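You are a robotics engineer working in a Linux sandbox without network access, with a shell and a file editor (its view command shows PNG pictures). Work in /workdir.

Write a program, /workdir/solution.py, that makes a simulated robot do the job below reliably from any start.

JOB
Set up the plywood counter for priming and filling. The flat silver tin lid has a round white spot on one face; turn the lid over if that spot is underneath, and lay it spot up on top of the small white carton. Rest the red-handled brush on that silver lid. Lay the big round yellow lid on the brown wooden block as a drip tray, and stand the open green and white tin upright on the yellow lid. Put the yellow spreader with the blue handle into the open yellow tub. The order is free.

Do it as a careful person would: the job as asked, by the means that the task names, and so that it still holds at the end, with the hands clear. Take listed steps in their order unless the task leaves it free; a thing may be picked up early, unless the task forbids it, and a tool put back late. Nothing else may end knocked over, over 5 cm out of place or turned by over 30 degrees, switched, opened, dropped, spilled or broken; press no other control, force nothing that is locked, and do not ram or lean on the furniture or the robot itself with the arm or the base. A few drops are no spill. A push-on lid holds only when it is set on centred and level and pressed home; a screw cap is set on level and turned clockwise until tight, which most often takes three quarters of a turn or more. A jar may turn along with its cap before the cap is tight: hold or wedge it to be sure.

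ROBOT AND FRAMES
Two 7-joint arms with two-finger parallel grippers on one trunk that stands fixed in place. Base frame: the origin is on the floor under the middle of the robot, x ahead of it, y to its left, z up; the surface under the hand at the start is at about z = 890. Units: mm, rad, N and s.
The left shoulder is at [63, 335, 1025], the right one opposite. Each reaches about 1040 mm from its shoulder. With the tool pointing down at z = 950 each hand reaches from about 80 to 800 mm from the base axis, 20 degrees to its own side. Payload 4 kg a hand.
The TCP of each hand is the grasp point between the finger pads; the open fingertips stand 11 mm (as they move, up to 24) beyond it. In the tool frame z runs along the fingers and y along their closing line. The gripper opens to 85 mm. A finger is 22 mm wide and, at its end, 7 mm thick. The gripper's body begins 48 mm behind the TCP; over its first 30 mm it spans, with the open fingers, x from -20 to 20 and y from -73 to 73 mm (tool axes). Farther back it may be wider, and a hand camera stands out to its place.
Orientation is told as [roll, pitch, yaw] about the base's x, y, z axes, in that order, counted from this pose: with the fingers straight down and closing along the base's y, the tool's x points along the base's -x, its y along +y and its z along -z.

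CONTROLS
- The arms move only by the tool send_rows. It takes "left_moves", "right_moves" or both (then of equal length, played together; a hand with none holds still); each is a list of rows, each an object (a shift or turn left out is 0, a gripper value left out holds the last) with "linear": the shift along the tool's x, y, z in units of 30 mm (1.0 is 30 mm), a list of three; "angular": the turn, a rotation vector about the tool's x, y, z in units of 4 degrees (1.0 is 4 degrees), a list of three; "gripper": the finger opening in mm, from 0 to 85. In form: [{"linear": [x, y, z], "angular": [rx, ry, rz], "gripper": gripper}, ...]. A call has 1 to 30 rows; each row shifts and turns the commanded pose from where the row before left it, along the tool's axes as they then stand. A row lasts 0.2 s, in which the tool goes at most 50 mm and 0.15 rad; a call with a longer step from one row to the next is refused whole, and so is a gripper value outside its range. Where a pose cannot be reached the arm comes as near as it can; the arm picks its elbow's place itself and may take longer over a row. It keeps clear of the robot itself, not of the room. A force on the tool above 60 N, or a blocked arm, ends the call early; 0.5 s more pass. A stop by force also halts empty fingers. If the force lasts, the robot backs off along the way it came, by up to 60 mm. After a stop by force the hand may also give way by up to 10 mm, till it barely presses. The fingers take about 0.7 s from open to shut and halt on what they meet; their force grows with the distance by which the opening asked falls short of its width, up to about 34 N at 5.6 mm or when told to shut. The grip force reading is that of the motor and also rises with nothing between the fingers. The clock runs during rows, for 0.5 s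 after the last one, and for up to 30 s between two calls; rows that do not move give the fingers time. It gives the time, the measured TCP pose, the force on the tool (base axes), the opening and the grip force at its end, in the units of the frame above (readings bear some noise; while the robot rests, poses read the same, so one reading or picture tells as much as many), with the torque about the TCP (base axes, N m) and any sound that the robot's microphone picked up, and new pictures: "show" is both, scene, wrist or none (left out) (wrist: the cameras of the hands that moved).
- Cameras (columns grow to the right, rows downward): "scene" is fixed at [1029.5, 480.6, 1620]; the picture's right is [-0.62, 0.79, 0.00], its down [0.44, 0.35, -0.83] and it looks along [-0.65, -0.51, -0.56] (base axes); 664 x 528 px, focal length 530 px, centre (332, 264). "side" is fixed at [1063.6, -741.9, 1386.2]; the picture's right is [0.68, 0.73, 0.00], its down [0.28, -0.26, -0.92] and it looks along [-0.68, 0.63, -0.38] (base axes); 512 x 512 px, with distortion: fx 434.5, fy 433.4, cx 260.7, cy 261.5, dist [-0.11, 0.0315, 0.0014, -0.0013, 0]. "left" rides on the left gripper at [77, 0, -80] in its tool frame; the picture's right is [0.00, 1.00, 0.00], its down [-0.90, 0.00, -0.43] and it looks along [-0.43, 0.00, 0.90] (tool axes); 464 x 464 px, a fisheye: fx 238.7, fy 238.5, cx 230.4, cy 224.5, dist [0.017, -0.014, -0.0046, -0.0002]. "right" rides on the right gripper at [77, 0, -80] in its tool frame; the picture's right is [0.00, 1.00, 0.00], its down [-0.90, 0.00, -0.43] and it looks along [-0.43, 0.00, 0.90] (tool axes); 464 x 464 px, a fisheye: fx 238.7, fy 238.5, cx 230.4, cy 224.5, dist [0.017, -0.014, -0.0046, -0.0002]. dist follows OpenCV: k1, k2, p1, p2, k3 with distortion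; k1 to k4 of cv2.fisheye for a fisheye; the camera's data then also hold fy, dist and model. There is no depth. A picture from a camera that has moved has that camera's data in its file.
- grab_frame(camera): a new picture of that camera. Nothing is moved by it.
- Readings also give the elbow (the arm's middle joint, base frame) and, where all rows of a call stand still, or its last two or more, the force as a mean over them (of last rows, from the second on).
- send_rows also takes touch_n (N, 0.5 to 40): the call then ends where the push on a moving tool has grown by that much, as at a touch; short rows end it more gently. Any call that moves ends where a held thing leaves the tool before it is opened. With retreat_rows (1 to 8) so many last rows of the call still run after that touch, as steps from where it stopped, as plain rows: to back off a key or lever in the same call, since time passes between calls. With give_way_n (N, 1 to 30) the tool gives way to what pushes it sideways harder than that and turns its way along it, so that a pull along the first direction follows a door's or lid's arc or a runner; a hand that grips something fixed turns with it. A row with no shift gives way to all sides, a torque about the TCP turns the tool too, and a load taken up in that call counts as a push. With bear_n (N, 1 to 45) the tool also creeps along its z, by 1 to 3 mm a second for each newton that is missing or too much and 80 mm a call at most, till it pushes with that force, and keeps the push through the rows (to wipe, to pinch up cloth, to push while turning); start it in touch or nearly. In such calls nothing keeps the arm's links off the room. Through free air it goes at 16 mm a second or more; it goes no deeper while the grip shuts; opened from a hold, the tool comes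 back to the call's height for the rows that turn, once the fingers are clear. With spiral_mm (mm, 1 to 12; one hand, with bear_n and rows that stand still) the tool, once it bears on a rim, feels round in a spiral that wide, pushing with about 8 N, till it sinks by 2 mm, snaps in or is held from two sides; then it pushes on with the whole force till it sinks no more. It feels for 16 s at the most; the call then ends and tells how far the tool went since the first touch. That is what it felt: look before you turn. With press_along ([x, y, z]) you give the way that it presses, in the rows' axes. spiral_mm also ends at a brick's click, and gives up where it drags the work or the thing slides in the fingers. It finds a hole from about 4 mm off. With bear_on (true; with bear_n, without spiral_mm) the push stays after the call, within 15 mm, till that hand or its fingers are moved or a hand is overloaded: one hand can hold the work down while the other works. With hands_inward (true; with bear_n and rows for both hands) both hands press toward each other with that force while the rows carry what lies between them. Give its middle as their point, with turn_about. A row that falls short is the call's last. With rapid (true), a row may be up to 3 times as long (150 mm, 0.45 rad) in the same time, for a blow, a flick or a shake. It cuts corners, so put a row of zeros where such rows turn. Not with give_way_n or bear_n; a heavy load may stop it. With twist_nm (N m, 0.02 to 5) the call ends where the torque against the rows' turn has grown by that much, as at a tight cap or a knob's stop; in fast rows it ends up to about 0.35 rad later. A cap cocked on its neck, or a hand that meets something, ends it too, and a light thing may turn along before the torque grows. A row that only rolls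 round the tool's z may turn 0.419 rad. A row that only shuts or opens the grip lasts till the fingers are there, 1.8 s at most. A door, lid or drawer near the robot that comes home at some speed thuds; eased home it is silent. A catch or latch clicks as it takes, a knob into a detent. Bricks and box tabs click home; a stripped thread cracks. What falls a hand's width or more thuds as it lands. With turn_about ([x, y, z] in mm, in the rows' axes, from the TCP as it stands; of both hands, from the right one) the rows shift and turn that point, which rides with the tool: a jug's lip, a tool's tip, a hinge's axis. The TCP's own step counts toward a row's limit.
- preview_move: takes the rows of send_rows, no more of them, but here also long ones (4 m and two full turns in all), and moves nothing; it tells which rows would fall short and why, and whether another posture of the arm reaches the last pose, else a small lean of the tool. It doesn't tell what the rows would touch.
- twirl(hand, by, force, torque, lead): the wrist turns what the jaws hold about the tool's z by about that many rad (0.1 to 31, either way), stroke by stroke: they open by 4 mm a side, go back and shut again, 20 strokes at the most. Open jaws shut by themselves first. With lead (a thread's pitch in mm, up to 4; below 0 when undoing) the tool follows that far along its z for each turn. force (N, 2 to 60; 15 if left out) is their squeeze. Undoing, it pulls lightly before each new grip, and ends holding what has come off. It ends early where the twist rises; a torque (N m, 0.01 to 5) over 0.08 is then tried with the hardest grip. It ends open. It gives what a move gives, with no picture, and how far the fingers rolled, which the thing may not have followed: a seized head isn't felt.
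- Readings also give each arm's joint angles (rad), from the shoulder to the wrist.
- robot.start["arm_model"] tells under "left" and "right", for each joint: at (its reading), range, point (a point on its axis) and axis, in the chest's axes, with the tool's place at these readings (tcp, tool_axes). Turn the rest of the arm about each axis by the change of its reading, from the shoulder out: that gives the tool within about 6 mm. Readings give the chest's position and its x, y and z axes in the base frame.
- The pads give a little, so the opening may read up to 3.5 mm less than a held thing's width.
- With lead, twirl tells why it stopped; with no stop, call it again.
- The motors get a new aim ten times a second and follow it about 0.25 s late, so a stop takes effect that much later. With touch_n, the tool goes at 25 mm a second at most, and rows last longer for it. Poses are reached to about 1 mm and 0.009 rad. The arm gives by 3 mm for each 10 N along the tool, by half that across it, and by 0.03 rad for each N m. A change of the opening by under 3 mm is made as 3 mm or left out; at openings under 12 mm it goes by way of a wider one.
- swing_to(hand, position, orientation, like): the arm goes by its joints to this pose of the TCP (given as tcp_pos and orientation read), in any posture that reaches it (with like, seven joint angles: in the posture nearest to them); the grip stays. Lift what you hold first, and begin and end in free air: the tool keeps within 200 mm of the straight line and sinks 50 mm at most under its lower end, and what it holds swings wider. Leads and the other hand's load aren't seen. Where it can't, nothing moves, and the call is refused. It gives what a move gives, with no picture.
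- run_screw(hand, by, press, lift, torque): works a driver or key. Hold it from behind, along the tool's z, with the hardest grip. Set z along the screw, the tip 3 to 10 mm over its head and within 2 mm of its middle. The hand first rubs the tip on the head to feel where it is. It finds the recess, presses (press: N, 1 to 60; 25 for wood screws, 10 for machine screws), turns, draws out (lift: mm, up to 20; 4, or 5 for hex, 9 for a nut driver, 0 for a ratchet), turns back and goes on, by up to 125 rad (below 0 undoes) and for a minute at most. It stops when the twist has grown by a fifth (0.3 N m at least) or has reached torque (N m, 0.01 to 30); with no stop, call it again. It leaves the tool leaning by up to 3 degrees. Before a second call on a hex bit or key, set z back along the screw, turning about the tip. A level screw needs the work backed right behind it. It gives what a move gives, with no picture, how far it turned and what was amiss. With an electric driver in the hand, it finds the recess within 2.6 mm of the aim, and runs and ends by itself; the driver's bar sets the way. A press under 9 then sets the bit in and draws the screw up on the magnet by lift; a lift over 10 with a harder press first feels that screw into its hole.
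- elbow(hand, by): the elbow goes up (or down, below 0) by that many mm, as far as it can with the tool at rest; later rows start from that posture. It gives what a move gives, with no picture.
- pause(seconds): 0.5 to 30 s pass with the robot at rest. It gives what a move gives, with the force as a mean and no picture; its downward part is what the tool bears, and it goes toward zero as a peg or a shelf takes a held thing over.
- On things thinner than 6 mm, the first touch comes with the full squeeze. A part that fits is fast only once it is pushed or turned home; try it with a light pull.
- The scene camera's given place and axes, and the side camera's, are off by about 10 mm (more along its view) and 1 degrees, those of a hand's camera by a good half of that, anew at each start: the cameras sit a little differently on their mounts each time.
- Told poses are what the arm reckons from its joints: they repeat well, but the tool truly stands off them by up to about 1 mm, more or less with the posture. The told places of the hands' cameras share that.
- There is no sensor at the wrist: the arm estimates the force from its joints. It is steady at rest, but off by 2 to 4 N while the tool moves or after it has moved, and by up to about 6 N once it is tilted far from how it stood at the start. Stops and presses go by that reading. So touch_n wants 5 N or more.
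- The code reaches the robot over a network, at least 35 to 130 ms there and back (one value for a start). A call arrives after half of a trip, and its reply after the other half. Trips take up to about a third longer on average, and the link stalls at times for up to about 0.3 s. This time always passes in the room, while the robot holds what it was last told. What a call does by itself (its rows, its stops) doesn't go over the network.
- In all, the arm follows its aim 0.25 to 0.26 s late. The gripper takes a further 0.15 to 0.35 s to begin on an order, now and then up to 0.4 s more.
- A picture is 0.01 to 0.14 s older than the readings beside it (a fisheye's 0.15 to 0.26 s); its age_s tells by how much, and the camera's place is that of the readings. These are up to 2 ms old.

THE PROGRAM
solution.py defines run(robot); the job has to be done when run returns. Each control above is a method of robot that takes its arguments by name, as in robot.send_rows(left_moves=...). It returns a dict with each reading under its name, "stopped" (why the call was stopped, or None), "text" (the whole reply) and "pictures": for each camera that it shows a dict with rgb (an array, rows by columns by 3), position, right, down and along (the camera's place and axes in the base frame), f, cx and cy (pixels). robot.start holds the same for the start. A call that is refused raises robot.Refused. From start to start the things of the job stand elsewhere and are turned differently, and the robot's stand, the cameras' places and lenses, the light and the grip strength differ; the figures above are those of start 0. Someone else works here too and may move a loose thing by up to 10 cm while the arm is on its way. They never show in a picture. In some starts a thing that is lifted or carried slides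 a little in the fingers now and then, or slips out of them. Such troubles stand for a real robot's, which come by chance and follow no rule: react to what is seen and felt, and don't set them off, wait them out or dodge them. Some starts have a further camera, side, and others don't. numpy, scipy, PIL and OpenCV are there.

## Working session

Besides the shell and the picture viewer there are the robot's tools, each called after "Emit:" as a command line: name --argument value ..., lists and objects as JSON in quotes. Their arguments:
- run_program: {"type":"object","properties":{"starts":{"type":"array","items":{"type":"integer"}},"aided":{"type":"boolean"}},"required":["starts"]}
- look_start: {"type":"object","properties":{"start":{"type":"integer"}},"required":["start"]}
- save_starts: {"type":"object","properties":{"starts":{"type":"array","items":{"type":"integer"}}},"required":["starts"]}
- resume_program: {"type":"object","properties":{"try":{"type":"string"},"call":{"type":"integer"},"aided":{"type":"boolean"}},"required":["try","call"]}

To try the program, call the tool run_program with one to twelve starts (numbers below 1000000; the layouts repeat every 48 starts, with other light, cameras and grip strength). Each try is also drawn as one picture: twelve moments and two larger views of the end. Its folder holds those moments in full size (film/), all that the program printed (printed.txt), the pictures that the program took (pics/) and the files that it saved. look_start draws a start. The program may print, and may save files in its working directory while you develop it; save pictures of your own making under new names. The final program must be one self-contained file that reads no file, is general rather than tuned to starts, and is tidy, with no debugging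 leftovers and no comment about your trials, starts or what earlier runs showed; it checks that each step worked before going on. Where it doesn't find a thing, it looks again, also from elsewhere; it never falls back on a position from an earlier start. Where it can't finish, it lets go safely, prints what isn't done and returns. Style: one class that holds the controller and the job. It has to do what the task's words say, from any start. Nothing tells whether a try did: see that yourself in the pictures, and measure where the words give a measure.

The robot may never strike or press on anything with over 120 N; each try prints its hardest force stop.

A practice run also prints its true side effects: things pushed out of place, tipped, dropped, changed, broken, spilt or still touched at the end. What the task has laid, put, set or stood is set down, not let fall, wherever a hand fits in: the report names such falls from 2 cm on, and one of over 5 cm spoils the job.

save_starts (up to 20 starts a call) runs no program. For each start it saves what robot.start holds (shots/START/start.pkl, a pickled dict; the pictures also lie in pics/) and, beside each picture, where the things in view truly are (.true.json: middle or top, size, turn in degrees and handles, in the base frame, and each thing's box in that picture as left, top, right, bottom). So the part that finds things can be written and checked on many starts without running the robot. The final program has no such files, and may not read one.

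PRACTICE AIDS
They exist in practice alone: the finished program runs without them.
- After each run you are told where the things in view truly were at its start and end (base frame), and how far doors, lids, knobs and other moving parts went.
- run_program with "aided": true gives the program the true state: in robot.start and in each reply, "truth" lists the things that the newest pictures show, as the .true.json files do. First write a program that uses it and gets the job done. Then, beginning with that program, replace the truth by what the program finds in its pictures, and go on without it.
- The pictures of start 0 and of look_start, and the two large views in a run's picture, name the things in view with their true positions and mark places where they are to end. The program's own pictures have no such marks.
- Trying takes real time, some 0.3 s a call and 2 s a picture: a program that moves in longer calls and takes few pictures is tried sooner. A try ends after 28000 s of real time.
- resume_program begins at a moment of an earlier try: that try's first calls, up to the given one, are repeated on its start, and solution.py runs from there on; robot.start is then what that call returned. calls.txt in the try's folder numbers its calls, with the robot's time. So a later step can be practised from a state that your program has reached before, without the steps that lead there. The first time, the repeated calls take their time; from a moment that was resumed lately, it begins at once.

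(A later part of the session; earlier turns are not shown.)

```bash
cd /workdir; cat > tools_common.py <<'E'
import pickle, json, glob, os, numpy as np
def starts():
    return sorted(int(os.path.basename(p)) for p in glob.glob('/workdir/shots/*'))
def load(s):
    d=pickle.load(open(f'/workdir/shots/{s}/start.pkl','rb'))
    T={}
    for f in glob.glob(f'/workdir/shots/{s}/pics/*.true.json'):
        for t in json.load(open(f))['things']:
            T[t['name']]=t
    return d,T
E
python3 -c "
from tools_common import *
names=set()
for s in starts():
    d,T=load(s); names|=set(T)
for n in sorted(names):
    print(n)
    for s in starts():
        d,T=load(s)
        if n in T:
            t=T[n]; print('  ',s,t['centre'],t['size'],t['yaw'],t['tilt'],t['foot_top_z'],{k:v for k,v in t.items() if k not in ('name','centre','size','yaw','tilt','foot_top_z','box')} or '')
for s in starts():
    d,T=load(s); print(s,list(d['pictures']),d['left_tcp_pos'],d['right_tcp_pos'],d['chest position'],d['pictures']['scene']['position'], d['pictures']['left']['f'])
"
```

```text
downlight box
   0 [390.0, 318.0, 945.0] [95.0, 95.0, 110.0] -12.0 0 [890.0, 1000.0] 
   1 [474.0, 219.0, 945.0] [95.0, 95.0, 110.0] 25.0 0 [890.0, 1000.0] 
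   2 [425.0, 296.0, 945.0] [95.0, 95.0, 110.0] 58.0 0 [890.0, 1000.0] 
   3 [496.0, 234.0, 945.0] [95.0, 95.0, 110.0] 82.0 0 [890.0, 1000.0] 
   4 [444.0, 204.0, 945.0] [95.0, 95.0, 110.0] -34.0 0 [890.0, 1000.0] 
   5 [547.0, 331.0, 945.0] [95.0, 95.0, 110.0] 180.0 0 [890.0, 1000.0] 
   6 [465.0, 160.0, 945.0] [95.0, 95.0, 110.0] -119.0 0 [890.0, 1000.0] 
   7 [471.0, 329.0, 945.0] [95.0, 95.0, 110.0] 19.0 0 [890.0, 1000.0] 
   8 [733.0, 144.0, 945.0] [95.0, 95.0, 110.0] 92.0 0 [890.0, 1000.0] 
   9 [461.0, 221.0, 945.0] [95.0, 95.0, 110.0] 114.0 0 [890.0, 1000.0] 
   10 [502.0, 317.0, 945.0] [95.0, 95.0, 110.0] -74.0 0 [890.0, 1000.0] 
   11 [513.0, 355.0, 945.0] [95.0, 95.0, 110.0] -70.0 0 [890.0, 1000.0] 
   12 [451.0, 236.0, 945.0] [95.0, 95.0, 110.0] 138.0 0 [890.0, 1000.0] 
   13 [668.0, -1.0, 945.0] [95.0, 95.0, 110.0] 83.0 0 [890.0, 1000.0] 
   14 [435.0, 226.0, 945.0] [95.0, 95.0, 110.0] 131.0 0 [890.0, 1000.0] 
   15 [717.0, 84.0, 945.0] [95.0, 95.0, 110.0] -142.0 0 [890.0, 1000.0] 
   16 [456.0, 80.0, 945.0] [95.0, 95.0, 110.0] -121.0 0 [890.0, 1000.0] 
   17 [242.0, 110.0, 945.0] [95.0, 95.0, 110.0] -178.0 0 [890.0, 1000.0] 
   19 [469.0, 178.0, 945.0] [95.0, 95.0, 110.0] -23.0 0 [890.0, 1000.0] 
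   20 [425.0, 165.0, 945.0] [95.0, 95.0, 110.0] -101.0 0 [890.0, 1000.0] 
   22 [552.0, 343.0, 945.0] [95.0, 95.0, 110.0] -114.0 0 [890.0, 1000.0] 
   23 [466.0, 268.0, 945.0] [95.0, 95.0, 110.0] -170.0 0 [890.0, 1000.0] 
   24 [497.0, 321.0, 945.0] [95.0, 95.0, 110.0] 40.0 0 [890.0, 1000.0] 
   26 [423.0, 240.0, 945.0] [95.0, 95.0, 110.0] -115.0 0 [890.0, 1000.0] 
   27 [631.0, 41.0, 945.0] [95.0, 95.0, 110.0] 86.0 0 [890.0, 1000.0] 
   29 [469.0, 178.0, 945.0] [95.0, 95.0, 110.0] 65.0 0 [890.0, 1000.0] 
   30 [522.0, 227.0, 945.0] [95.0, 95.0, 110.0] -90.0 0 [890.0, 1000.0] 
   31 [514.0, 190.0, 945.0] [95.0, 95.0, 110.0] 9.0 0 [890.0, 1000.0] 
   32 [587.0, 267.0, 945.0] [95.0, 95.0, 110.0] -49.0 0 [890.0, 1000.0] 
   33 [475.0, 172.0, 945.0] [95.0, 95.0, 110.0] 169.0 0 [890.0, 1000.0] 
   34 [762.0, 122.0, 945.0] [95.0, 95.0, 110.0] 10.0 0 [890.0, 1000.0] 
filler tub lid
   0 [310.0, -100.0, 906.0] [194.0, 194.0, 9.0] -90.0 0 [902.0, 911.0] 
   1 [410.0, -100.0, 906.0] [194.0, 194.0, 9.0] -90.0 0 [902.0, 911.0] 
   2 [460.0, -50.0, 906.0] [194.0, 194.0, 9.0] -90.0 0 [902.0, 911.0] 
   3 [410.0, -50.0, 906.0] [194.0, 194.0, 9.0] -90.0 0 [902.0, 911.0] 
   4 [360.0, -51.0, 907.0] [194.0, 194.0, 9.0] -90.0 0 [902.0, 911.0] 
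   5 [460.0, -50.0, 906.0] [194.0, 194.0, 9.0] -90.0 0 [902.0, 911.0] 
   6 [460.0, -50.0, 906.0] [194.0, 194.0, 9.0] -90.0 0 [902.0, 911.0] 
   7 [510.0, -50.0, 906.0] [194.0, 194.0, 9.0] -90.0 0 [902.0, 911.0] 
   8 [410.0, -100.0, 906.0] [194.0, 194.0, 9.0] -90.0 0 [902.0, 911.0] 
   9 [410.0, -100.0, 906.0] [194.0, 194.0, 9.0] -90.0 0 [902.0, 911.0] 
   10 [510.0, -50.0, 906.0] [194.0, 194.0, 9.0] -90.0 0 [902.0, 911.0] 
   11 [460.0, -50.0, 906.0] [194.0, 194.0, 9.0] -90.0 0 [902.0, 911.0] 
   12 [460.0, -50.0, 906.0] [194.0, 194.0, 9.0] -90.0 0 [902.0, 911.0] 
   13 [460.0, -50.0, 906.0] [194.0, 194.0, 9.0] -90.0 0 [902.0, 911.0] 
   14 [410.0, -100.0, 906.0] [194.0, 194.0, 9.0] -90.0 0 [902.0, 911.0] 
   15 [510.0, -50.0, 906.0] [194.0, 194.0, 9.0] -90.0 0 [902.0, 911.0] 
   16 [460.0, -100.0, 906.0] [194.0, 194.0, 9.0] -90.0 0 [902.0, 911.0] 
   17 [310.0, -100.0, 906.0] [194.0, 194.0, 9.0] -90.0 0 [902.0, 911.0] 
   19 [410.0, -100.0, 907.0] [194.0, 194.0, 9.0] -90.0 0 [902.0, 911.0] 
   20 [460.0, -100.0, 906.0] [194.0, 194.0, 9.0] -90.0 0 [902.0, 911.0] 
   22 [460.0, -50.0, 906.0] [194.0, 194.0, 9.0] -90.0 0 [902.0, 911.0] 
   23 [460.0, -100.0, 906.0] [194.0, 194.0, 9.0] -90.0 0 [902.0, 911.0] 
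   24 [510.0, -50.0, 906.0] [194.0, 194.0, 9.0] -90.0 0 [902.0, 911.0] 
   26 [460.0, -100.0, 906.0] [194.0, 194.0, 9.0] -90.0 0 [902.0, 911.0] 
   27 [460.0, -50.0, 906.0] [194.0, 194.0, 9.0] -90.0 0 [902.0, 911.0] 
   29 [510.0, -50.0, 906.0] [194.0, 194.0, 9.0] -90.0 0 [902.0, 911.0] 
   30 [410.0, -50.0, 906.0] [194.0, 194.0, 9.0] -90.0 0 [902.0, 911.0] 
   31 [460.0, -100.0, 906.0] [194.0, 194.0, 9.0] -90.0 0 [902.0, 911.0] 
   32 [460.0, -100.0, 906.0] [194.0, 194.0, 9.0] -90.0 0 [902.0, 911.0] 
   33 [510.0, -100.0, 906.0] [194.0, 194.0, 9.0] -90.0 0 [902.0, 911.0] 
   34 [510.0, -100.0, 906.0] [194.0, 194.0, 9.0] -90.0 0 [902.0, 911.0] 
oak worktop offcut
   0 [579.0, -48.0, 903.0] [200.0, 160.0, 27.0] 100.0 0 [890.0, 917.0] 
   1 [791.0, -7.0, 903.0] [200.0, 160.0, 27.0] -151.0 0 [890.0, 917.0] 
   2 [732.0, 55.0, 903.0] [200.0, 160.0, 27.0] -174.0 0 [890.0, 917.0] 
   3 [742.0, 121.0, 903.0] [200.0, 160.0, 27.0] 131.0 0 [890.0, 917.0] 
   4 [730.0, 60.0, 903.0] [200.0, 160.0, 27.0] -2.0 0 [890.0, 917.0] 
   5 [827.0, 66.0, 903.0] [200.0, 160.0, 27.0] -129.0 0 [890.0, 917.0] 
   6 [861.0, 74.0, 903.0] [200.0, 160.0, 27.0] 11.0 0 [890.0, 917.0] 
   7 [790.0, 6.0, 903.0] [200.0, 160.0, 27.0] -93.0 0 [890.0, 917.0] 
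   8 [777.0, -13.0, 903.0] [200.0, 160.0, 27.0] 4.0 0 [890.0, 917.0] 
   9 [730.0, 130.0, 903.0] [200.0, 160.0, 27.0] -28.0 0 [890.0, 917.0] 
   10 [796.0, 97.0, 903.0] [200.0, 160.0, 27.0] -71.0 0 [890.0, 917.0] 
   11 [692.0, -20.0, 903.0] [200.0, 160.0, 27.0] -2.0 0 [890.0, 917.0] 
   12 [721.0, 119.0, 903.0] [200.0, 160.0, 27.0] -51.0 0 [890.0, 917.0] 
   13 [889.0, 79.0, 903.0] [200.0, 160.0, 27.0] -25.0 0 [890.0, 917.0] 
   14 [816.0, 17.0, 903.0] [200.0, 160.0, 27.0] 47.0 0 [890.0, 917.0] 
   15 [984.0, 121.0, 903.0] [200.0, 160.0, 27.0] -5.0 0 [890.0, 917.0] 
   16 [768.0, 12.0, 903.0] [200.0, 160.0, 27.0] 19.0 0 [890.0, 917.0] 
   17 [664.0, -11.0, 903.0] [200.0, 160.0, 27.0] 8.0 0 [890.0, 917.0] 
   19 [832.0, -20.0, 903.0] [200.0, 160.0, 27.0] -6.0 0 [890.0, 917.0] 
   20 [792.0, -62.0, 903.0] [200.0, 160.0, 27.0] 90.0 0 [890.0, 917.0] 
   22 [822.0, 90.0, 903.0] [200.0, 160.0, 27.0] -7.0 0 [890.0, 917.0] 
   23 [729.0, 9.0, 903.0] [200.0, 160.0, 27.0] 106.0 0 [890.0, 917.0] 
   24 [974.0, 106.0, 903.0] [200.0, 160.0, 27.0] -147.0 0 [890.0, 917.0] 
   26 [750.0, 24.0, 903.0] [200.0, 160.0, 27.0] -9.0 0 [890.0, 917.0] 
   27 [896.0, 65.0, 903.0] [200.0, 160.0, 27.0] -171.0 0 [890.0, 917.0] 
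   29 [821.0, 141.0, 903.0] [200.0, 160.0, 27.0] -79.0 0 [890.0, 917.0] 
   30 [743.0, -26.0, 903.0] [200.0, 160.0, 27.0] 2.0 0 [890.0, 917.0] 
   31 [905.0, 86.0, 903.0] [200.0, 160.0, 27.0] 96.0 0 [890.0, 917.0] 
   32 [776.0, -5.0, 903.0] [200.0, 160.0, 27.0] 44.0 0 [890.0, 917.0] 
   33 [788.0, 62.0, 903.0] [200.0, 160.0, 27.0] 83.0 0 [890.0, 917.0] 
   34 [979.0, 94.0, 903.0] [200.0, 160.0, 27.0] -174.0 0 [890.0, 917.0] 
paint brush
   0 [282.0, -430.0, 896.0] [205.0, 38.0, 14.0] 101.0 1 [887.0, 906.0] 
   1 [488.0, -402.0, 896.0] [205.0, 38.0, 14.0] 3.0 1 [887.0, 906.0] 
   2 [454.0, -378.0, 896.0] [205.0, 38.0, 14.0] 105.0 1 [887.0, 906.0] 
   3 [517.0, -287.0, 896.0] [205.0, 38.0, 14.0] 87.0 1 [887.0, 906.0] 
   4 [324.0, -385.0, 896.0] [205.0, 38.0, 14.0] 42.0 1 [887.0, 906.0] 
   5 [477.0, -227.0, 896.0] [205.0, 38.0, 14.0] 3.0 1 [887.0, 906.0] 
   6 [418.0, -382.0, 896.0] [205.0, 38.0, 14.0] 88.0 1 [887.0, 906.0] 
   7 [452.0, -352.0, 896.0] [205.0, 38.0, 14.0] 137.0 1 [887.0, 906.0] 
   8 [374.0, -419.0, 896.0] [205.0, 38.0, 14.0] 56.0 1 [887.0, 906.0] 
   9 [378.0, -309.0, 896.0] [205.0, 38.0, 14.0] 58.0 1 [887.0, 906.0] 
   10 [493.0, -389.0, 896.0] [205.0, 38.0, 14.0] 51.0 1 [887.0, 906.0] 
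   11 [415.0, -320.0, 896.0] [205.0, 38.0, 14.0] -115.0 1 [887.0, 906.0] 
   12 [437.0, -265.0, 896.0] [205.0, 38.0, 14.0] 57.0 1 [887.0, 906.0] 
   13 [426.0, -313.0, 896.0] [205.0, 38.0, 14.0] -77.0 1 [887.0, 906.0] 
   14 [364.0, -323.0, 896.0] [205.0, 38.0, 14.0] 72.0 1 [887.0, 906.0] 
   15 [494.0, -330.0, 896.0] [205.0, 38.0, 14.0] -117.0 1 [887.0, 906.0] 
   16 [410.0, -373.0, 896.0] [205.0, 38.0, 14.0] -55.0 1 [887.0, 906.0] 
   17 [320.0, -320.0, 896.0] [205.0, 38.0, 14.0] -114.0 1 [887.0, 906.0] 
   19 [338.0, -373.0, 896.0] [205.0, 38.0, 14.0] 87.0 1 [887.0, 906.0] 
   20 [443.0, -438.0, 896.0] [205.0, 38.0, 14.0] 167.0 1 [887.0, 906.0] 
   22 [384.0, -284.0, 896.0] [205.0, 38.0, 14.0] -69.0 1 [887.0, 906.0] 
   23 [385.0, -321.0, 896.0] [205.0, 38.0, 14.0] -110.0 1 [887.0, 906.0] 
   24 [504.0, -317.0, 896.0] [205.0, 38.0, 14.0] 103.0 1 [887.0, 906.0] 
   26 [511.0, -298.0, 896.0] [205.0, 38.0, 14.0] 0.0 1 [887.0, 906.0] 
   27 [425.0, -321.0, 896.0] [205.0, 38.0, 14.0] -85.0 1 [887.0, 906.0] 
   29 [510.0, -217.0, 896.0] [205.0, 38.0, 14.0] 14.0 1 [887.0, 906.0] 
   30 [384.0, -356.0, 896.0] [205.0, 38.0, 14.0] 49.0 1 [887.0, 906.0] 
   31 [461.0, -317.0, 896.0] [205.0, 38.0, 14.0] -52.0 1 [887.0, 906.0] 
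   32 [425.0, -389.0, 896.0] [205.0, 38.0, 14.0] 133.0 1 [887.0, 906.0] 
   33 [465.0, -356.0, 896.0] [205.0, 38.0, 14.0] 141.0 1 [887.0, 906.0] 
   34 [510.0, -316.0, 896.0] [205.0, 38.0, 14.0] -103.0 1 [887.0, 906.0] 
plastic spreader
   0 [673.0, -356.0, 898.0] [165.0, 64.0, 16.0] 177.0 0 [890.0, 906.0] 
   1 [717.0, -209.0, 898.0] [165.0, 64.0, 16.0] 5.0 0 [890.0, 906.0] 
   2 [749.0, -144.0, 898.0] [165.0, 64.0, 16.0] -162.0 0 [890.0, 906.0] 
   3 [676.0, -122.0, 898.0] [165.0, 64.0, 16.0] 115.0 0 [890.0, 906.0] 
   4 [688.0, -133.0, 898.0] [165.0, 64.0, 16.0] 27.0 0 [890.0, 906.0] 
   5 [814.0, -206.0, 898.0] [165.0, 64.0, 16.0] -124.0 0 [890.0, 906.0] 
   6 [807.0, -246.0, 898.0] [165.0, 64.0, 16.0] 142.0 0 [890.0, 906.0] 
   7 [712.0, -170.0, 898.0] [165.0, 64.0, 16.0] 0.0 0 [890.0, 906.0] 
   8 [660.0, -184.0, 898.0] [165.0, 64.0, 16.0] 12.0 0 [890.0, 906.0] 
   9 [797.0, -292.0, 898.0] [165.0, 64.0, 16.0] 152.0 0 [890.0, 906.0] 
   10 [818.0, -140.0, 898.0] [165.0, 64.0, 16.0] 170.0 0 [890.0, 906.0] 
   11 [867.0, -207.0, 898.0] [165.0, 64.0, 16.0] 155.0 0 [890.0, 906.0] 
   12 [731.0, -151.0, 898.0] [165.0, 64.0, 16.0] -77.0 0 [890.0, 906.0] 
   13 [806.0, -295.0, 898.0] [165.0, 64.0, 16.0] 8.0 0 [890.0, 906.0] 
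   14 [615.0, -95.0, 898.0] [165.0, 64.0, 16.0] -91.0 0 [890.0, 906.0] 
   15 [930.0, -84.0, 898.0] [165.0, 64.0, 16.0] -100.0 0 [890.0, 906.0] 
   16 [722.0, -219.0, 898.0] [165.0, 64.0, 16.0] -5.0 0 [890.0, 906.0] 
   17 [710.0, -323.0, 898.0] [165.0, 64.0, 16.0] -87.0 0 [890.0, 906.0] 
   19 [813.0, -353.0, 898.0] [165.0, 64.0, 16.0] -36.0 0 [890.0, 906.0] 
   20 [834.0, -225.0, 898.0] [165.0, 64.0, 16.0] -175.0 0 [890.0, 906.0] 
   22 [776.0, -181.0, 898.0] [165.0, 64.0, 16.0] -117.0 0 [890.0, 906.0] 
   23 [705.0, -195.0, 898.0] [165.0, 64.0, 16.0] -148.0 0 [890.0, 906.0] 
   24 [720.0, -130.0, 898.0] [165.0, 64.0, 16.0] -132.0 0 [890.0, 906.0] 
   26 [735.0, -214.0, 898.0] [165.0, 64.0, 16.0] -107.0 0 [890.0, 906.0] 
   27 [812.0, -167.0, 898.0] [165.0, 64.0, 16.0] 24.0 0 [890.0, 906.0] 
   29 [718.0, -75.0, 898.0] [165.0, 64.0, 16.0] 127.0 0 [890.0, 906.0] 
   30 [612.0, -170.0, 898.0] [165.0, 64.0, 16.0] 0.0 0 [890.0, 906.0] 
   31 [830.0, -131.0, 898.0] [165.0, 64.0, 16.0] -115.0 0 [890.0, 906.0] 
   32 [692.0, -219.0, 898.0] [165.0, 64.0, 16.0] 150.0 0 [890.0, 906.0] 
   33 [776.0, -178.0, 898.0] [165.0, 64.0, 16.0] -167.0 0 [890.0, 906.0] 
   34 [748.0, -153.0, 898.0] [165.0, 64.0, 16.0] -133.0 0 [890.0, 906.0] 
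primer tin
   0 [628.0, 254.0, 925.0] [104.0, 104.0, 70.0] -137.0 0 [890.0, 960.0] 
   1 [808.0, 249.0, 925.0] [104.0, 104.0, 70.0] 179.0 0 [890.0, 960.0] 
   2 [808.0, 265.0, 925.0] [104.0, 104.0, 70.0] -140.0 0 [890.0, 960.0] 
   3 [812.0, 356.0, 925.0] [104.0, 104.0, 70.0] 87.0 0 [890.0, 960.0] 
   4 [827.0, 287.0, 925.0] [104.0, 104.0, 70.0] 31.0 0 [890.0, 960.0] 
   5 [691.0, 348.0, 925.0] [104.0, 104.0, 70.0] 150.0 0 [890.0, 960.0] 
   6 [527.0, 333.0, 925.0] [104.0, 104.0, 70.0] 168.0 0 [890.0, 960.0] 
   7 [804.0, 353.0, 925.0] [104.0, 104.0, 70.0] -164.0 0 [890.0, 960.0] 
   8 [645.0, 318.0, 925.0] [104.0, 104.0, 70.0] 105.0 0 [890.0, 960.0] 
   9 [639.0, 319.0, 925.0] [104.0, 104.0, 70.0] -8.0 0 [890.0, 960.0] 
   10 [828.0, 302.0, 925.0] [104.0, 104.0, 70.0] 98.0 0 [890.0, 960.0] 
   11 [667.0, 352.0, 925.0] [104.0, 104.0, 70.0] 18.0 0 [890.0, 960.0] 
   12 [941.0, 326.0, 925.0] [104.0, 104.0, 70.0] -118.0 0 [890.0, 960.0] 
   13 [758.0, 302.0, 925.0] [104.0, 104.0, 70.0] -62.0 0 [890.0, 960.0] 
   14 [726.0, 237.0, 925.0] [104.0, 104.0, 70.0] -42.0 0 [890.0, 960.0] 
   15 [841.0, 344.0, 925.0] [104.0, 104.0, 70.0] 52.0 0 [890.0, 960.0] 
   16 [556.0, 286.0, 925.0] [104.0, 104.0, 70.0] -135.0 0 [890.0, 960.0] 
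   17 [729.0, 295.0, 925.0] [104.0, 104.0, 70.0] -65.0 0 [890.0, 960.0] 
   19 [753.0, 187.0, 925.0] [104.0, 104.0, 70.0] 114.0 0 [890.0, 960.0] 
   20 [797.0, 302.0, 925.0] [104.0, 104.0, 70.0] -160.0 0 [890.0, 960.0] 
   22 [862.0, 280.0, 925.0] [104.0, 104.0, 70.0] 7.0 0 [890.0, 960.0] 
   23 [908.0, 318.0, 925.0] [104.0, 104.0, 70.0] -91.0 0 [890.0, 960.0] 
   24 [752.0, 203.0, 925.0] [104.0, 104.0, 70.0] 62.0 0 [890.0, 960.0] 
   26 [801.0, 249.0, 925.0] [104.0, 104.0, 70.0] 125.0 0 [890.0, 960.0] 
   27 [730.0, 260.0, 925.0] [104.0, 104.0, 70.0] -145.0 0 [890.0, 960.0] 
   29 [593.0, 363.0, 925.0] [104.0, 104.0, 70.0] 94.0 0 [890.0, 960.0] 
   30 [688.0, 169.0, 925.0] [104.0, 104.0, 70.0] -32.0 0 [890.0, 960.0] 
   31 [700.0, 138.0, 925.0] [104.0, 104.0, 70.0] 74.0 0 [890.0, 960.0] 
   32 [778.0, 246.0, 925.0] [104.0, 104.0, 70.0] 98.0 0 [890.0, 960.0] 
   33 [769.0, 292.0, 925.0] [104.0, 104.0, 70.0] 128.0 0 [890.0, 960.0] 
   34 [792.0, 294.0, 925.0] [104.0, 104.0, 70.0] -63.0 0 [890.0, 960.0] 
primer tin lid
   0 [360.0, 173.0, 894.0] [112.0, 112.0, 9.0] -12.0 180 [890.0, 899.0] 
   1 [532.0, 98.0, 894.0] [112.0, 112.0, 9.0] 25.0 180 [890.0, 899.0] 
   2 [539.0, 226.0, 894.0] [112.0, 112.0, 9.0] 59.0 180 [890.0, 899.0] 
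   3 [623.0, 229.0, 894.0] [112.0, 112.0, 9.0] 77.0 180 [890.0, 899.0] 
   4 [368.0, 94.0, 905.0] [112.0, 112.0, 9.0] -35.0 169 [886.0, 924.0] 
   5 [549.0, 642.0, 4.0] [112.0, 112.0, 9.0] 180.0 180 [0.0, 9.0] 
   6 [130.0, 269.0, 7.0] [112.0, 112.0, 9.0] 169.0 180 [2.0, 11.0] 
   7 [515.0, 203.0, 894.0] [112.0, 112.0, 9.0] 19.0 180 [890.0, 899.0] 
   8 [867.0, 148.0, 894.0] [112.0, 112.0, 9.0] 92.0 180 [890.0, 899.0] 
   9 [553.0, 262.0, 916.0] [112.0, 112.0, 9.0] 115.0 157 [888.0, 944.0] 
   10 [198.0, 245.0, 7.0] [112.0, 112.0, 9.0] -70.0 180 [2.0, 12.0] 
   11 [390.0, 309.0, 894.0] [112.0, 112.0, 9.0] -70.0 180 [890.0, 899.0] 
   12 [541.0, 335.0, 894.0] [112.0, 112.0, 9.0] 138.0 180 [890.0, 899.0] 
   13 [794.0, -40.0, 894.0] [112.0, 112.0, 9.0] 112.0 180 [890.0, 899.0] 
   14 [536.0, 314.0, 894.0] [112.0, 112.0, 9.0] 131.0 180 [890.0, 899.0] 
   15 [634.0, 189.0, 894.0] [112.0, 112.0, 9.0] -142.0 180 [890.0, 899.0] 
   16 [62.0, 210.0, 50.0] [112.0, 112.0, 9.0] -60.0 0 [46.0, 55.0] 
   17 [238.0, 244.0, 894.0] [112.0, 112.0, 9.0] -178.0 180 [890.0, 899.0] 
   19 [417.0, 55.0, 894.0] [112.0, 112.0, 9.0] -23.0 180 [890.0, 899.0] 
   20 [223.0, 217.0, 7.0] [112.0, 112.0, 9.0] -136.0 0 [2.0, 11.0] 
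   22 [433.0, 397.0, 894.0] [112.0, 112.0, 9.0] -115.0 180 [890.0, 899.0] 
   23 [413.0, 566.0, 4.0] [112.0, 112.0, 9.0] -170.0 180 [0.0, 9.0] 
   24 [583.0, 219.0, 894.0] [112.0, 112.0, 9.0] 40.0 180 [890.0, 899.0] 
   26 [140.0, 370.0, 6.0] [112.0, 112.0, 9.0] -115.0 178 [-1.0, 13.0] 
   27 [766.0, 28.0, 911.0] [112.0, 112.0, 9.0] 87.0 163 [887.0, 935.0] 
   29 [590.0, 121.0, 894.0] [112.0, 112.0, 9.0] 65.0 180 [890.0, 899.0] 
   30 [388.0, 226.0, 894.0] [112.0, 112.0, 9.0] -90.0 180 [890.0, 899.0] 
   31 [535.0, 58.0, 894.0] [112.0, 112.0, 9.0] 9.0 180 [890.0, 899.0] 
   32 [487.0, 180.0, 894.0] [112.0, 112.0, 9.0] -49.0 180 [890.0, 899.0] 
   33 [501.0, 303.0, 894.0] [112.0, 112.0, 9.0] 169.0 180 [890.0, 899.0] 
   34 [785.0, -10.0, 894.0] [112.0, 112.0, 9.0] 10.0 180 [890.0, 899.0] 
yellow filler tub
   0 [457.0, -387.0, 979.0] [186.0, 181.0, 178.0] -75.0 0 [890.0, 1068.0] 
   1 [750.0, -433.0, 979.0] [186.0, 181.0, 178.0] -26.0 0 [890.0, 1068.0] 
   2 [723.0, -341.0, 979.0] [186.0, 181.0, 178.0] -99.0 0 [890.0, 1068.0] 
   3 [697.0, -366.0, 979.0] [186.0, 181.0, 178.0] -75.0 0 [890.0, 1068.0] 
   4 [568.0, -346.0, 979.0] [186.0, 181.0, 178.0] -119.0 0 [890.0, 1068.0] 
   5 [576.0, -375.0, 979.0] [186.0, 181.0, 178.0] -175.0 0 [890.0, 1068.0] 
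   6 [586.0, -292.0, 979.0] [186.0, 181.0, 178.0] 88.0 0 [890.0, 1068.0] 
   7 [706.0, -347.0, 979.0] [186.0, 181.0, 178.0] -52.0 0 [890.0, 1068.0] 
   8 [603.0, -377.0, 979.0] [186.0, 181.0, 178.0] 8.0 0 [890.0, 1068.0] 
   9 [581.0, -334.0, 979.0] [186.0, 181.0, 178.0] -105.0 0 [890.0, 1068.0] 
   10 [718.0, -368.0, 979.0] [186.0, 181.0, 178.0] -142.0 0 [890.0, 1068.0] 
   11 [624.0, -322.0, 979.0] [186.0, 181.0, 178.0] 15.0 0 [890.0, 1068.0] 
   12 [635.0, -356.0, 979.0] [186.0, 181.0, 178.0] -96.0 0 [890.0, 1068.0] 
   13 [610.0, -378.0, 979.0] [186.0, 181.0, 178.0] -90.0 0 [890.0, 1068.0] 
   14 [678.0, -333.0, 979.0] [186.0, 181.0, 178.0] 150.0 0 [890.0, 1068.0] 
   15 [731.0, -366.0, 979.0] [186.0, 181.0, 178.0] 97.0 0 [890.0, 1068.0] 
   16 [668.0, -402.0, 979.0] [186.0, 181.0, 178.0] 70.0 0 [890.0, 1068.0] 
   17 [542.0, -426.0, 979.0] [186.0, 181.0, 178.0] -73.0 0 [890.0, 1068.0] 
   19 [567.0, -391.0, 979.0] [186.0, 181.0, 178.0] -61.0 0 [890.0, 1068.0] 
   20 [770.0, -402.0, 979.0] [186.0, 181.0, 178.0] 87.0 0 [890.0, 1068.0] 
   22 [551.0, -342.0, 979.0] [186.0, 181.0, 178.0] -88.0 0 [890.0, 1068.0] 
   23 [650.0, -391.0, 979.0] [186.0, 181.0, 178.0] 13.0 0 [890.0, 1068.0] 
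   24 [852.0, -381.0, 979.0] [186.0, 181.0, 178.0] 156.0 0 [890.0, 1068.0] 
   26 [610.0, -428.0, 979.0] [186.0, 181.0, 178.0] -90.0 0 [890.0, 1068.0] 
   27 [632.0, -339.0, 979.0] [186.0, 181.0, 178.0] 88.0 0 [890.0, 1068.0] 
   29 [766.0, -341.0, 979.0] [186.0, 181.0, 178.0] 60.0 0 [890.0, 1068.0] 
   30 [645.0, -387.0, 979.0] [186.0, 181.0, 178.0] 161.0 0 [890.0, 1068.0] 
   31 [749.0, -369.0, 979.0] [186.0, 181.0, 178.0] 4.0 0 [890.0, 1068.0] 
   32 [708.0, -429.0, 979.0] [186.0, 181.0, 178.0] -59.0 0 [890.0, 1068.0] 
   33 [702.0, -406.0, 979.0] [186.0, 181.0, 178.0] 34.0 0 [890.0, 1068.0] 
   34 [849.0, -417.0, 979.0] [186.0, 181.0, 178.0] -116.0 0 [890.0, 1068.0] 
0 ['scene', 'right', 'left', 'side'] [355.2, 123.5, 1258.4] [337.4, -165.9, 1259.8] [-0.0, -0.1, 1024.7] [1029.5  480.6 1620. ] 238.7
1 ['scene', 'right', 'left', 'side'] [364.5, 94.0, 1259.1] [337.3, -166.3, 1259.1] [-0.1, 0.2, 1024.9] [ 945.8 -874.4 1641.8] 238.7
2 ['scene', 'right', 'left', 'side'] [351.8, 132.0, 1258.8] [337.6, -166.9, 1259.2] [0.0, -0.0, 1025.0] [1177.9  383.4 1664. ] 238.7
3 ['scene', 'right', 'left', 'side'] [350.6, 136.3, 1259.0] [345.2, -148.6, 1258.7] [0.1, -0.2, 1024.6] [ 691.6 -643.  1888.5] 238.7
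4 ['scene', 'right', 'left', 'side'] [357.3, 116.3, 1258.9] [329.2, -182.6, 1259.1] [-0.0, -0.1, 1024.8] [1080.7 -320.7 1862. ] 238.7
5 ['scene', 'right', 'left', 'side'] [349.4, 138.4, 1259.2] [353.3, -128.3, 1259.1] [-0.0, -0.0, 1024.8] [ 128.9 1060.1 1544.6] 238.7
6 ['scene', 'right', 'left', 'side'] [357.5, 117.2, 1259.2] [345.8, -148.0, 1258.9] [-0.0, -0.2, 1024.8] [ 196.  1155.5 1854.4] 238.7
7 ['scene', 'right', 'left', 'side'] [330.7, 179.5, 1259.1] [348.0, -143.0, 1258.4] [0.1, 0.1, 1024.9] [ 950.5  636.  1700.1] 238.7
8 ['scene', 'right', 'left', 'side'] [337.2, 543.6, 1259.3] [343.3, -154.6, 1259.2] [-0.2, 0.2, 1024.9] [ 710.6 1046.3 2039.3] 238.7
9 ['scene', 'right', 'left', 'side'] [344.7, 152.5, 1259.1] [347.8, -144.8, 1258.7] [-0.1, 0.1, 1024.9] [ 993.4 -722.3 1659.3] 238.7
10 ['scene', 'right', 'left', 'side'] [352.3, 131.6, 1259.4] [357.9, -116.3, 1259.5] [0.0, -0.0, 1024.8] [ 482.8  967.9 1518. ] 238.7
11 ['scene', 'right', 'left', 'side'] [337.6, 166.2, 1259.2] [356.7, -118.2, 1259.0] [-0.1, -0.0, 1024.8] [1119.7 -376.6 1861.2] 238.7
12 ['scene', 'right', 'left', 'side'] [353.4, 129.5, 1259.2] [352.6, -131.7, 1259.3] [0.1, 0.1, 1025.0] [ 903.  1031.1 1874.3] 238.7
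13 ['scene', 'right', 'left', 'side'] [369.5, 72.5, 1258.4] [325.0, -189.5, 1258.2] [0.0, -0.2, 1025.0] [1324.1 -100.4 1701. ] 238.7
14 ['scene', 'right', 'left', 'side'] [343.6, 152.8, 1278.9] [345.8, -148.0, 1258.9] [0.2, -0.1, 1024.9] [ 623.2  500.4 1913.3] 238.7
15 ['scene', 'right', 'left', 'side'] [358.0, 117.0, 1258.6] [334.3, -171.9, 1259.6] [0.0, 0.0, 1024.8] [1152.5  612.4 1615.5] 238.7
16 ['scene', 'right', 'left', 'side'] [168.6, 328.4, 983.2] [168.7, -328.6, 983.4] [-0.1, 0.0, 1024.6] [ 801.8  767.5 1663.7] 238.7
17 ['scene', 'right', 'left', 'side'] [366.7, 84.3, 1259.9] [329.8, -180.5, 1259.2] [-0.0, 0.0, 1024.8] [ 964.9  565.7 1627.1] 238.7
19 ['scene', 'right', 'left', 'side'] [369.1, 74.5, 1259.9] [328.6, -183.5, 1259.2] [0.0, 0.0, 1024.8] [ 759.4  703.5 2123.5] 238.7
20 ['scene', 'right', 'left', 'side'] [358.7, 115.9, 1259.4] [315.0, -205.9, 1259.1] [0.1, -0.0, 1024.7] [ 573.   863.1 1613.6] 238.7
22 ['scene', 'right', 'left', 'side'] [342.5, 154.9, 1258.9] [352.2, -130.2, 1259.3] [-0.1, 0.2, 1024.8] [ 973.2  431.  1956.1] 238.7
23 ['scene', 'right', 'left', 'side'] [361.4, 104.5, 1259.5] [350.8, -135.1, 1259.5] [-0.0, 0.0, 1024.7] [ 799.5  934.  1725.2] 238.7
24 ['scene', 'right', 'left', 'side'] [357.2, 118.1, 1259.3] [341.8, -157.4, 1259.0] [0.0, 0.0, 1024.9] [ 953.9  570.7 1879.2] 238.7
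26 ['scene', 'right', 'left', 'side'] [349.2, 139.1, 1258.7] [320.4, -196.8, 1258.5] [0.2, 0.1, 1024.6] [ 884.2  831.3 1669.7] 238.7
27 ['scene', 'right', 'left', 'side'] [345.7, 148.3, 1258.2] [344.8, -150.4, 1258.8] [-0.1, -0.1, 1025.0] [1239.4  433.8 1581.9] 238.7
29 ['scene', 'right', 'left', 'side'] [353.1, 129.4, 1259.1] [345.2, -150.5, 1259.1] [-0.0, -0.0, 1024.8] [ 824.6 1005.1 1963. ] 238.7
30 ['scene', 'right', 'left', 'side'] [366.4, 86.9, 1258.3] [335.2, -169.7, 1259.5] [-0.0, 0.0, 1024.8] [1069.9 -670.3 1626.7] 238.7
31 ['scene', 'right', 'left', 'side'] [355.0, 124.5, 1259.0] [348.1, -144.6, 1258.9] [0.1, -0.1, 1024.6] [1088.7  518.7 1578.7] 238.7
32 ['scene', 'right', 'left', 'side'] [365.8, 88.2, 1259.0] [327.6, -185.4, 1259.1] [0.0, -0.1, 1024.6] [ 737.1  421.7 1930.4] 238.7
33 ['scene', 'right', 'left', 'side'] [356.0, 121.2, 1259.3] [342.9, -155.3, 1259.2] [0.1, -0.1, 1024.9] [ 407.2  631.3 1788. ] 238.7
34 ['scene', 'right', 'left', 'side'] [363.9, 96.9, 1258.7] [336.3, -168.4, 1259.4] [-0.1, 0.1, 1024.6] [1170.1 -426.4 1924.2] 238.7
```

```bash
cd /workdir; mkdir -p v; cat > mont.py <<'E'
import sys, cv2
from tools_common import *
def mont(ss,name):
    rows=[]
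    for s in ss:
        d,T=load(s)
        ims=[]
        for c in ['scene','side','left','right']:
            im=d['pictures'][c]['rgb'][...,::-1].copy()
            h=464; im=cv2.resize(im,(int(im.shape[1]*h/im.shape[0]),h),interpolation=cv2.INTER_AREA)
            cv2.putText(im,f'{s} {c}',(5,15),0,0.5,(0,255,0),1)
            ims.append(im)
        r=np.hstack(ims); rows.append(r)
    w=max(r.shape[1] for r in rows)
    cv2.imwrite(name,np.vstack([np.pad(r,((0,0),(0,w-r.shape[1]),(0,0))) for r in rows]))
mont([int(a) for a in sys.argv[2:]],sys.argv[1])
E
python3 mont.py v/a.png 4 5 6; python3 mont.py v/b.png 9 10 16; cat shots/5/pics/*.true.json | head -c 6000
```

```text
{"time_s": 0.0, "things": [{"name": "primer tin lid", "centre": [549.0, 642.0, 4.0], "size": [112.0, 112.0, 9.0], "yaw": 180.0, "tilt": 180, "foot_top_z": [0.0, 9.0]}, {"name": "downlight box", "centre": [547.0, 331.0, 945.0], "size": [95.0, 95.0, 110.0], "yaw": 180.0, "tilt": 0, "foot_top_z": [890.0, 1000.0], "box": [293, 227, 358, 293]}, {"name": "filler tub lid", "centre": [460.0, -50.0, 906.0], "size": [194.0, 194.0, 9.0], "yaw": -90.0, "tilt": 0, "foot_top_z": [902.0, 911.0], "box": [104, 161, 191, 252]}, {"name": "oak worktop offcut", "centre": [827.0, 66.0, 903.0], "size": [200.0, 160.0, 27.0], "yaw": -129.0, "tilt": 0, "foot_top_z": [890.0, 917.0], "box": [161, 294, 252, 349]}, {"name": "primer tin", "centre": [691.0, 348.0, 925.0], "size": [104.0, 104.0, 70.0], "yaw": 150.0, "tilt": 0, "foot_top_z": [890.0, 960.0], "box": [291, 279, 334, 325]}, {"name": "plastic spreader", "centre": [814.0, -206.0, 898.0], "size": [165.0, 64.0, 16.0], "yaw": -124.0, "tilt": 0, "foot_top_z": [890.0, 906.0], "box": [94, 296, 105, 307]}, {"name": "yellow filler tub", "centre": [576.0, -375.0, 979.0], "size":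 [186.0, 181.0, 178.0], "yaw": -175.0, "tilt": 0, "foot_top_z": [890.0, 1068.0], "box": [-10, 220, 82, 325]}, {"name": "paint brush", "centre": [477.0, -227.0, 896.0], "size": [205.0, 38.0, 14.0], "yaw": 3.0, "tilt": 1, "foot_top_z": [887.0, 906.0], "box": [67, 171, 101, 254]}]}{"time_s": 0.0, "things": [{"name": "primer tin lid", "centre": [549.0, 642.0, 4.0], "size": [112.0, 112.0, 9.0], "yaw": 180.0, "tilt": 180, "foot_top_z": [0.0, 9.0]}, {"name": "downlight box", "centre": [547.0, 331.0, 945.0], "size": [95.0, 95.0, 110.0], "yaw": 180.0, "tilt": 0, "foot_top_z": [890.0, 1000.0], "box": [381, 229, 444, 290]}, {"name": "filler tub lid", "centre": [460.0, -50.0, 906.0], "size": [194.0, 194.0, 9.0], "yaw": -90.0, "tilt": 0, "foot_top_z": [902.0, 911.0], "box": [220, 166, 315, 258]}, {"name": "oak worktop offcut", "centre": [827.0, 66.0, 903.0], "size": [200.0, 160.0, 27.0], "yaw": -129.0, "tilt": 0, "foot_top_z": [890.0, 917.0], "box": [251, 298, 323, 360]}, {"name": "primer tin", "centre": [691.0, 348.0, 925.0], "size": [104.0, 104.0, 70.0], "yaw": 150.0, "tilt": 0, "foot_top_z": [890.0, 960.0], "box": [371, 270, 418, 320]}, {"name": "plastic spreader", "centre": [814.0, -206.0, 898.0], "size": [165.0, 64.0, 16.0], "yaw": -124.0, "tilt": 0, "foot_top_z": [890.0, 906.0], "box": [170, 310, 228, 342]}, {"name": "yellow filler tub", "centre": [576.0, -375.0, 979.0], "size": [186.0, 181.0, 178.0], "yaw": -175.0, "tilt": 0, "foot_top_z": [890.0, 1068.0], "box": [52, 227, 165, 339]}, {"name": "paint brush", "centre": [477.0, -227.0, 896.0], "size": [205.0, 38.0, 14.0], "yaw": 3.0, "tilt": 1, "foot_top_z": [887.0, 906.0], "box": [171, 172, 197, 263]}]}{"time_s": 0.0, "things": [{"name": "primer tin lid", "centre": [549.0, 642.0, 4.0], "size": [112.0, 112.0, 9.0], "yaw": 180.0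, "tilt": 180, "foot_top_z": [0.0, 9.0], "box": [262, 448, 288, 477]}, {"name": "downlight box", "centre": [547.0, 331.0, 945.0], "size": [95.0, 95.0, 110.0], "yaw": 180.0, "tilt": 0, "foot_top_z": [890.0, 1000.0], "box": [271, 222, 313, 272]}, {"name": "filler tub lid", "centre": [460.0, -50.0, 906.0], "size": [194.0, 194.0, 9.0], "yaw": -90.0, "tilt": 0, "foot_top_z": [902.0, 911.0], "box": [332, 197, 380, 225]}, {"name": "oak worktop offcut", "centre": [827.0, 66.0, 903.0], "size": [200.0, 160.0, 27.0], "yaw": -129.0, "tilt": 0, "foot_top_z": [890.0, 917.0], "box": [233, 191, 293, 223]}, {"name": "primer tin", "centre": [691.0, 348.0, 925.0], "size": [104.0, 104.0, 70.0], "yaw": 150.0, "tilt": 0, "foot_top_z": [890.0, 960.0], "box": [235, 228, 270, 263]}, {"name": "plastic spreader", "centre": [814.0, -206.0, 898.0], "size": [165.0, 64.0, 16.0], "yaw": -124.0, "tilt": 0, "foot_top_z": [890.0, 906.0], "box": [279, 176, 313, 188]}, {"name": "yellow filler tub", "centre": [576.0, -375.0, 979.0], "size": [186.0, 181.0, 178.0], "yaw": -175.0, "tilt": 0, "foot_top_z": [890.0, 1068.0], "box": [335, 135, 375, 185]}, {"name": "paint brush", "centre": [477.0, -227.0, 896.0], "size": [205.0, 38.0, 14.0], "yaw": 3.0, "tilt": 1, "foot_top_z": [887.0, 906.0], "box": [341, 186, 387, 198]}]}{"time_s": 0.0, "things": [{"name": "primer tin lid", "centre": [549.0, 642.0, 4.0], "size": [112.0, 112.0, 9.0], "yaw": 180.0, "tilt": 180, "foot_top_z": [0.0, 9.0], "box": [281, 426, 307, 449]}, {"name": "downlight box", "centre": [547.0, 331.0, 945.0], "size": [95.0, 95.0, 110.0], "yaw": 180.0, "tilt": 0, "foot_top_z": [890.0, 1000.0], "box": [266, 183, 298, 219]}, {"name": "filler tub lid", "centre": [460.0, -50.0, 906.0], "size": [194.0, 194.0, 9.0], "yaw": -90.0, "tilt": 0, "foot_top_z": [902.0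, 911.0], "box": [259, 179, 299, 193]}, {"name": "oak worktop offcut", "centre": [827.0, 66.0, 903.0], "size": [200.0, 160.0, 27.0], "yaw": -129.0, "tilt": 0, "foot_top_z": [890.0, 917.0], "box": [174, 186, 231, 209]}, {"name": "primer tin", "centre": [691.0, 348.0, 925.0], "size": [104.0, 104.0, 70.0], "yaw": 150.0, "tilt": 0, "foot_top_z": [890.0, 960.0], "box": [230, 196, 259, 223]}, {"name": "plastic spreader", "centre": [814.0, -206.0, 898.0], "size": [165.0, 64.0, 16.0], "yaw": -124.0, "tilt": 0, "foot_top_z": [890.0, 906.0], "box": [192, 178, 216, 188]}, {"name": "yellow filler tub", "centre": [576.0, -375.0, 979.0], "size": [186.0, 181.0, 178.0], "yaw": -175.0, "tilt": 0, "foot_top_z": [890.0, 1068.0], "box": [226, 140, 261, 178]}, {"name": "paint brush", "centre": [477.0, -227.0, 896.0], "size": [205.0, 38.0, 14.0], "yaw": 3.0, "tilt": 1, "foot_top_z": [887.0, 906.0], "box": [247, 177, 286, 181]}]}
```

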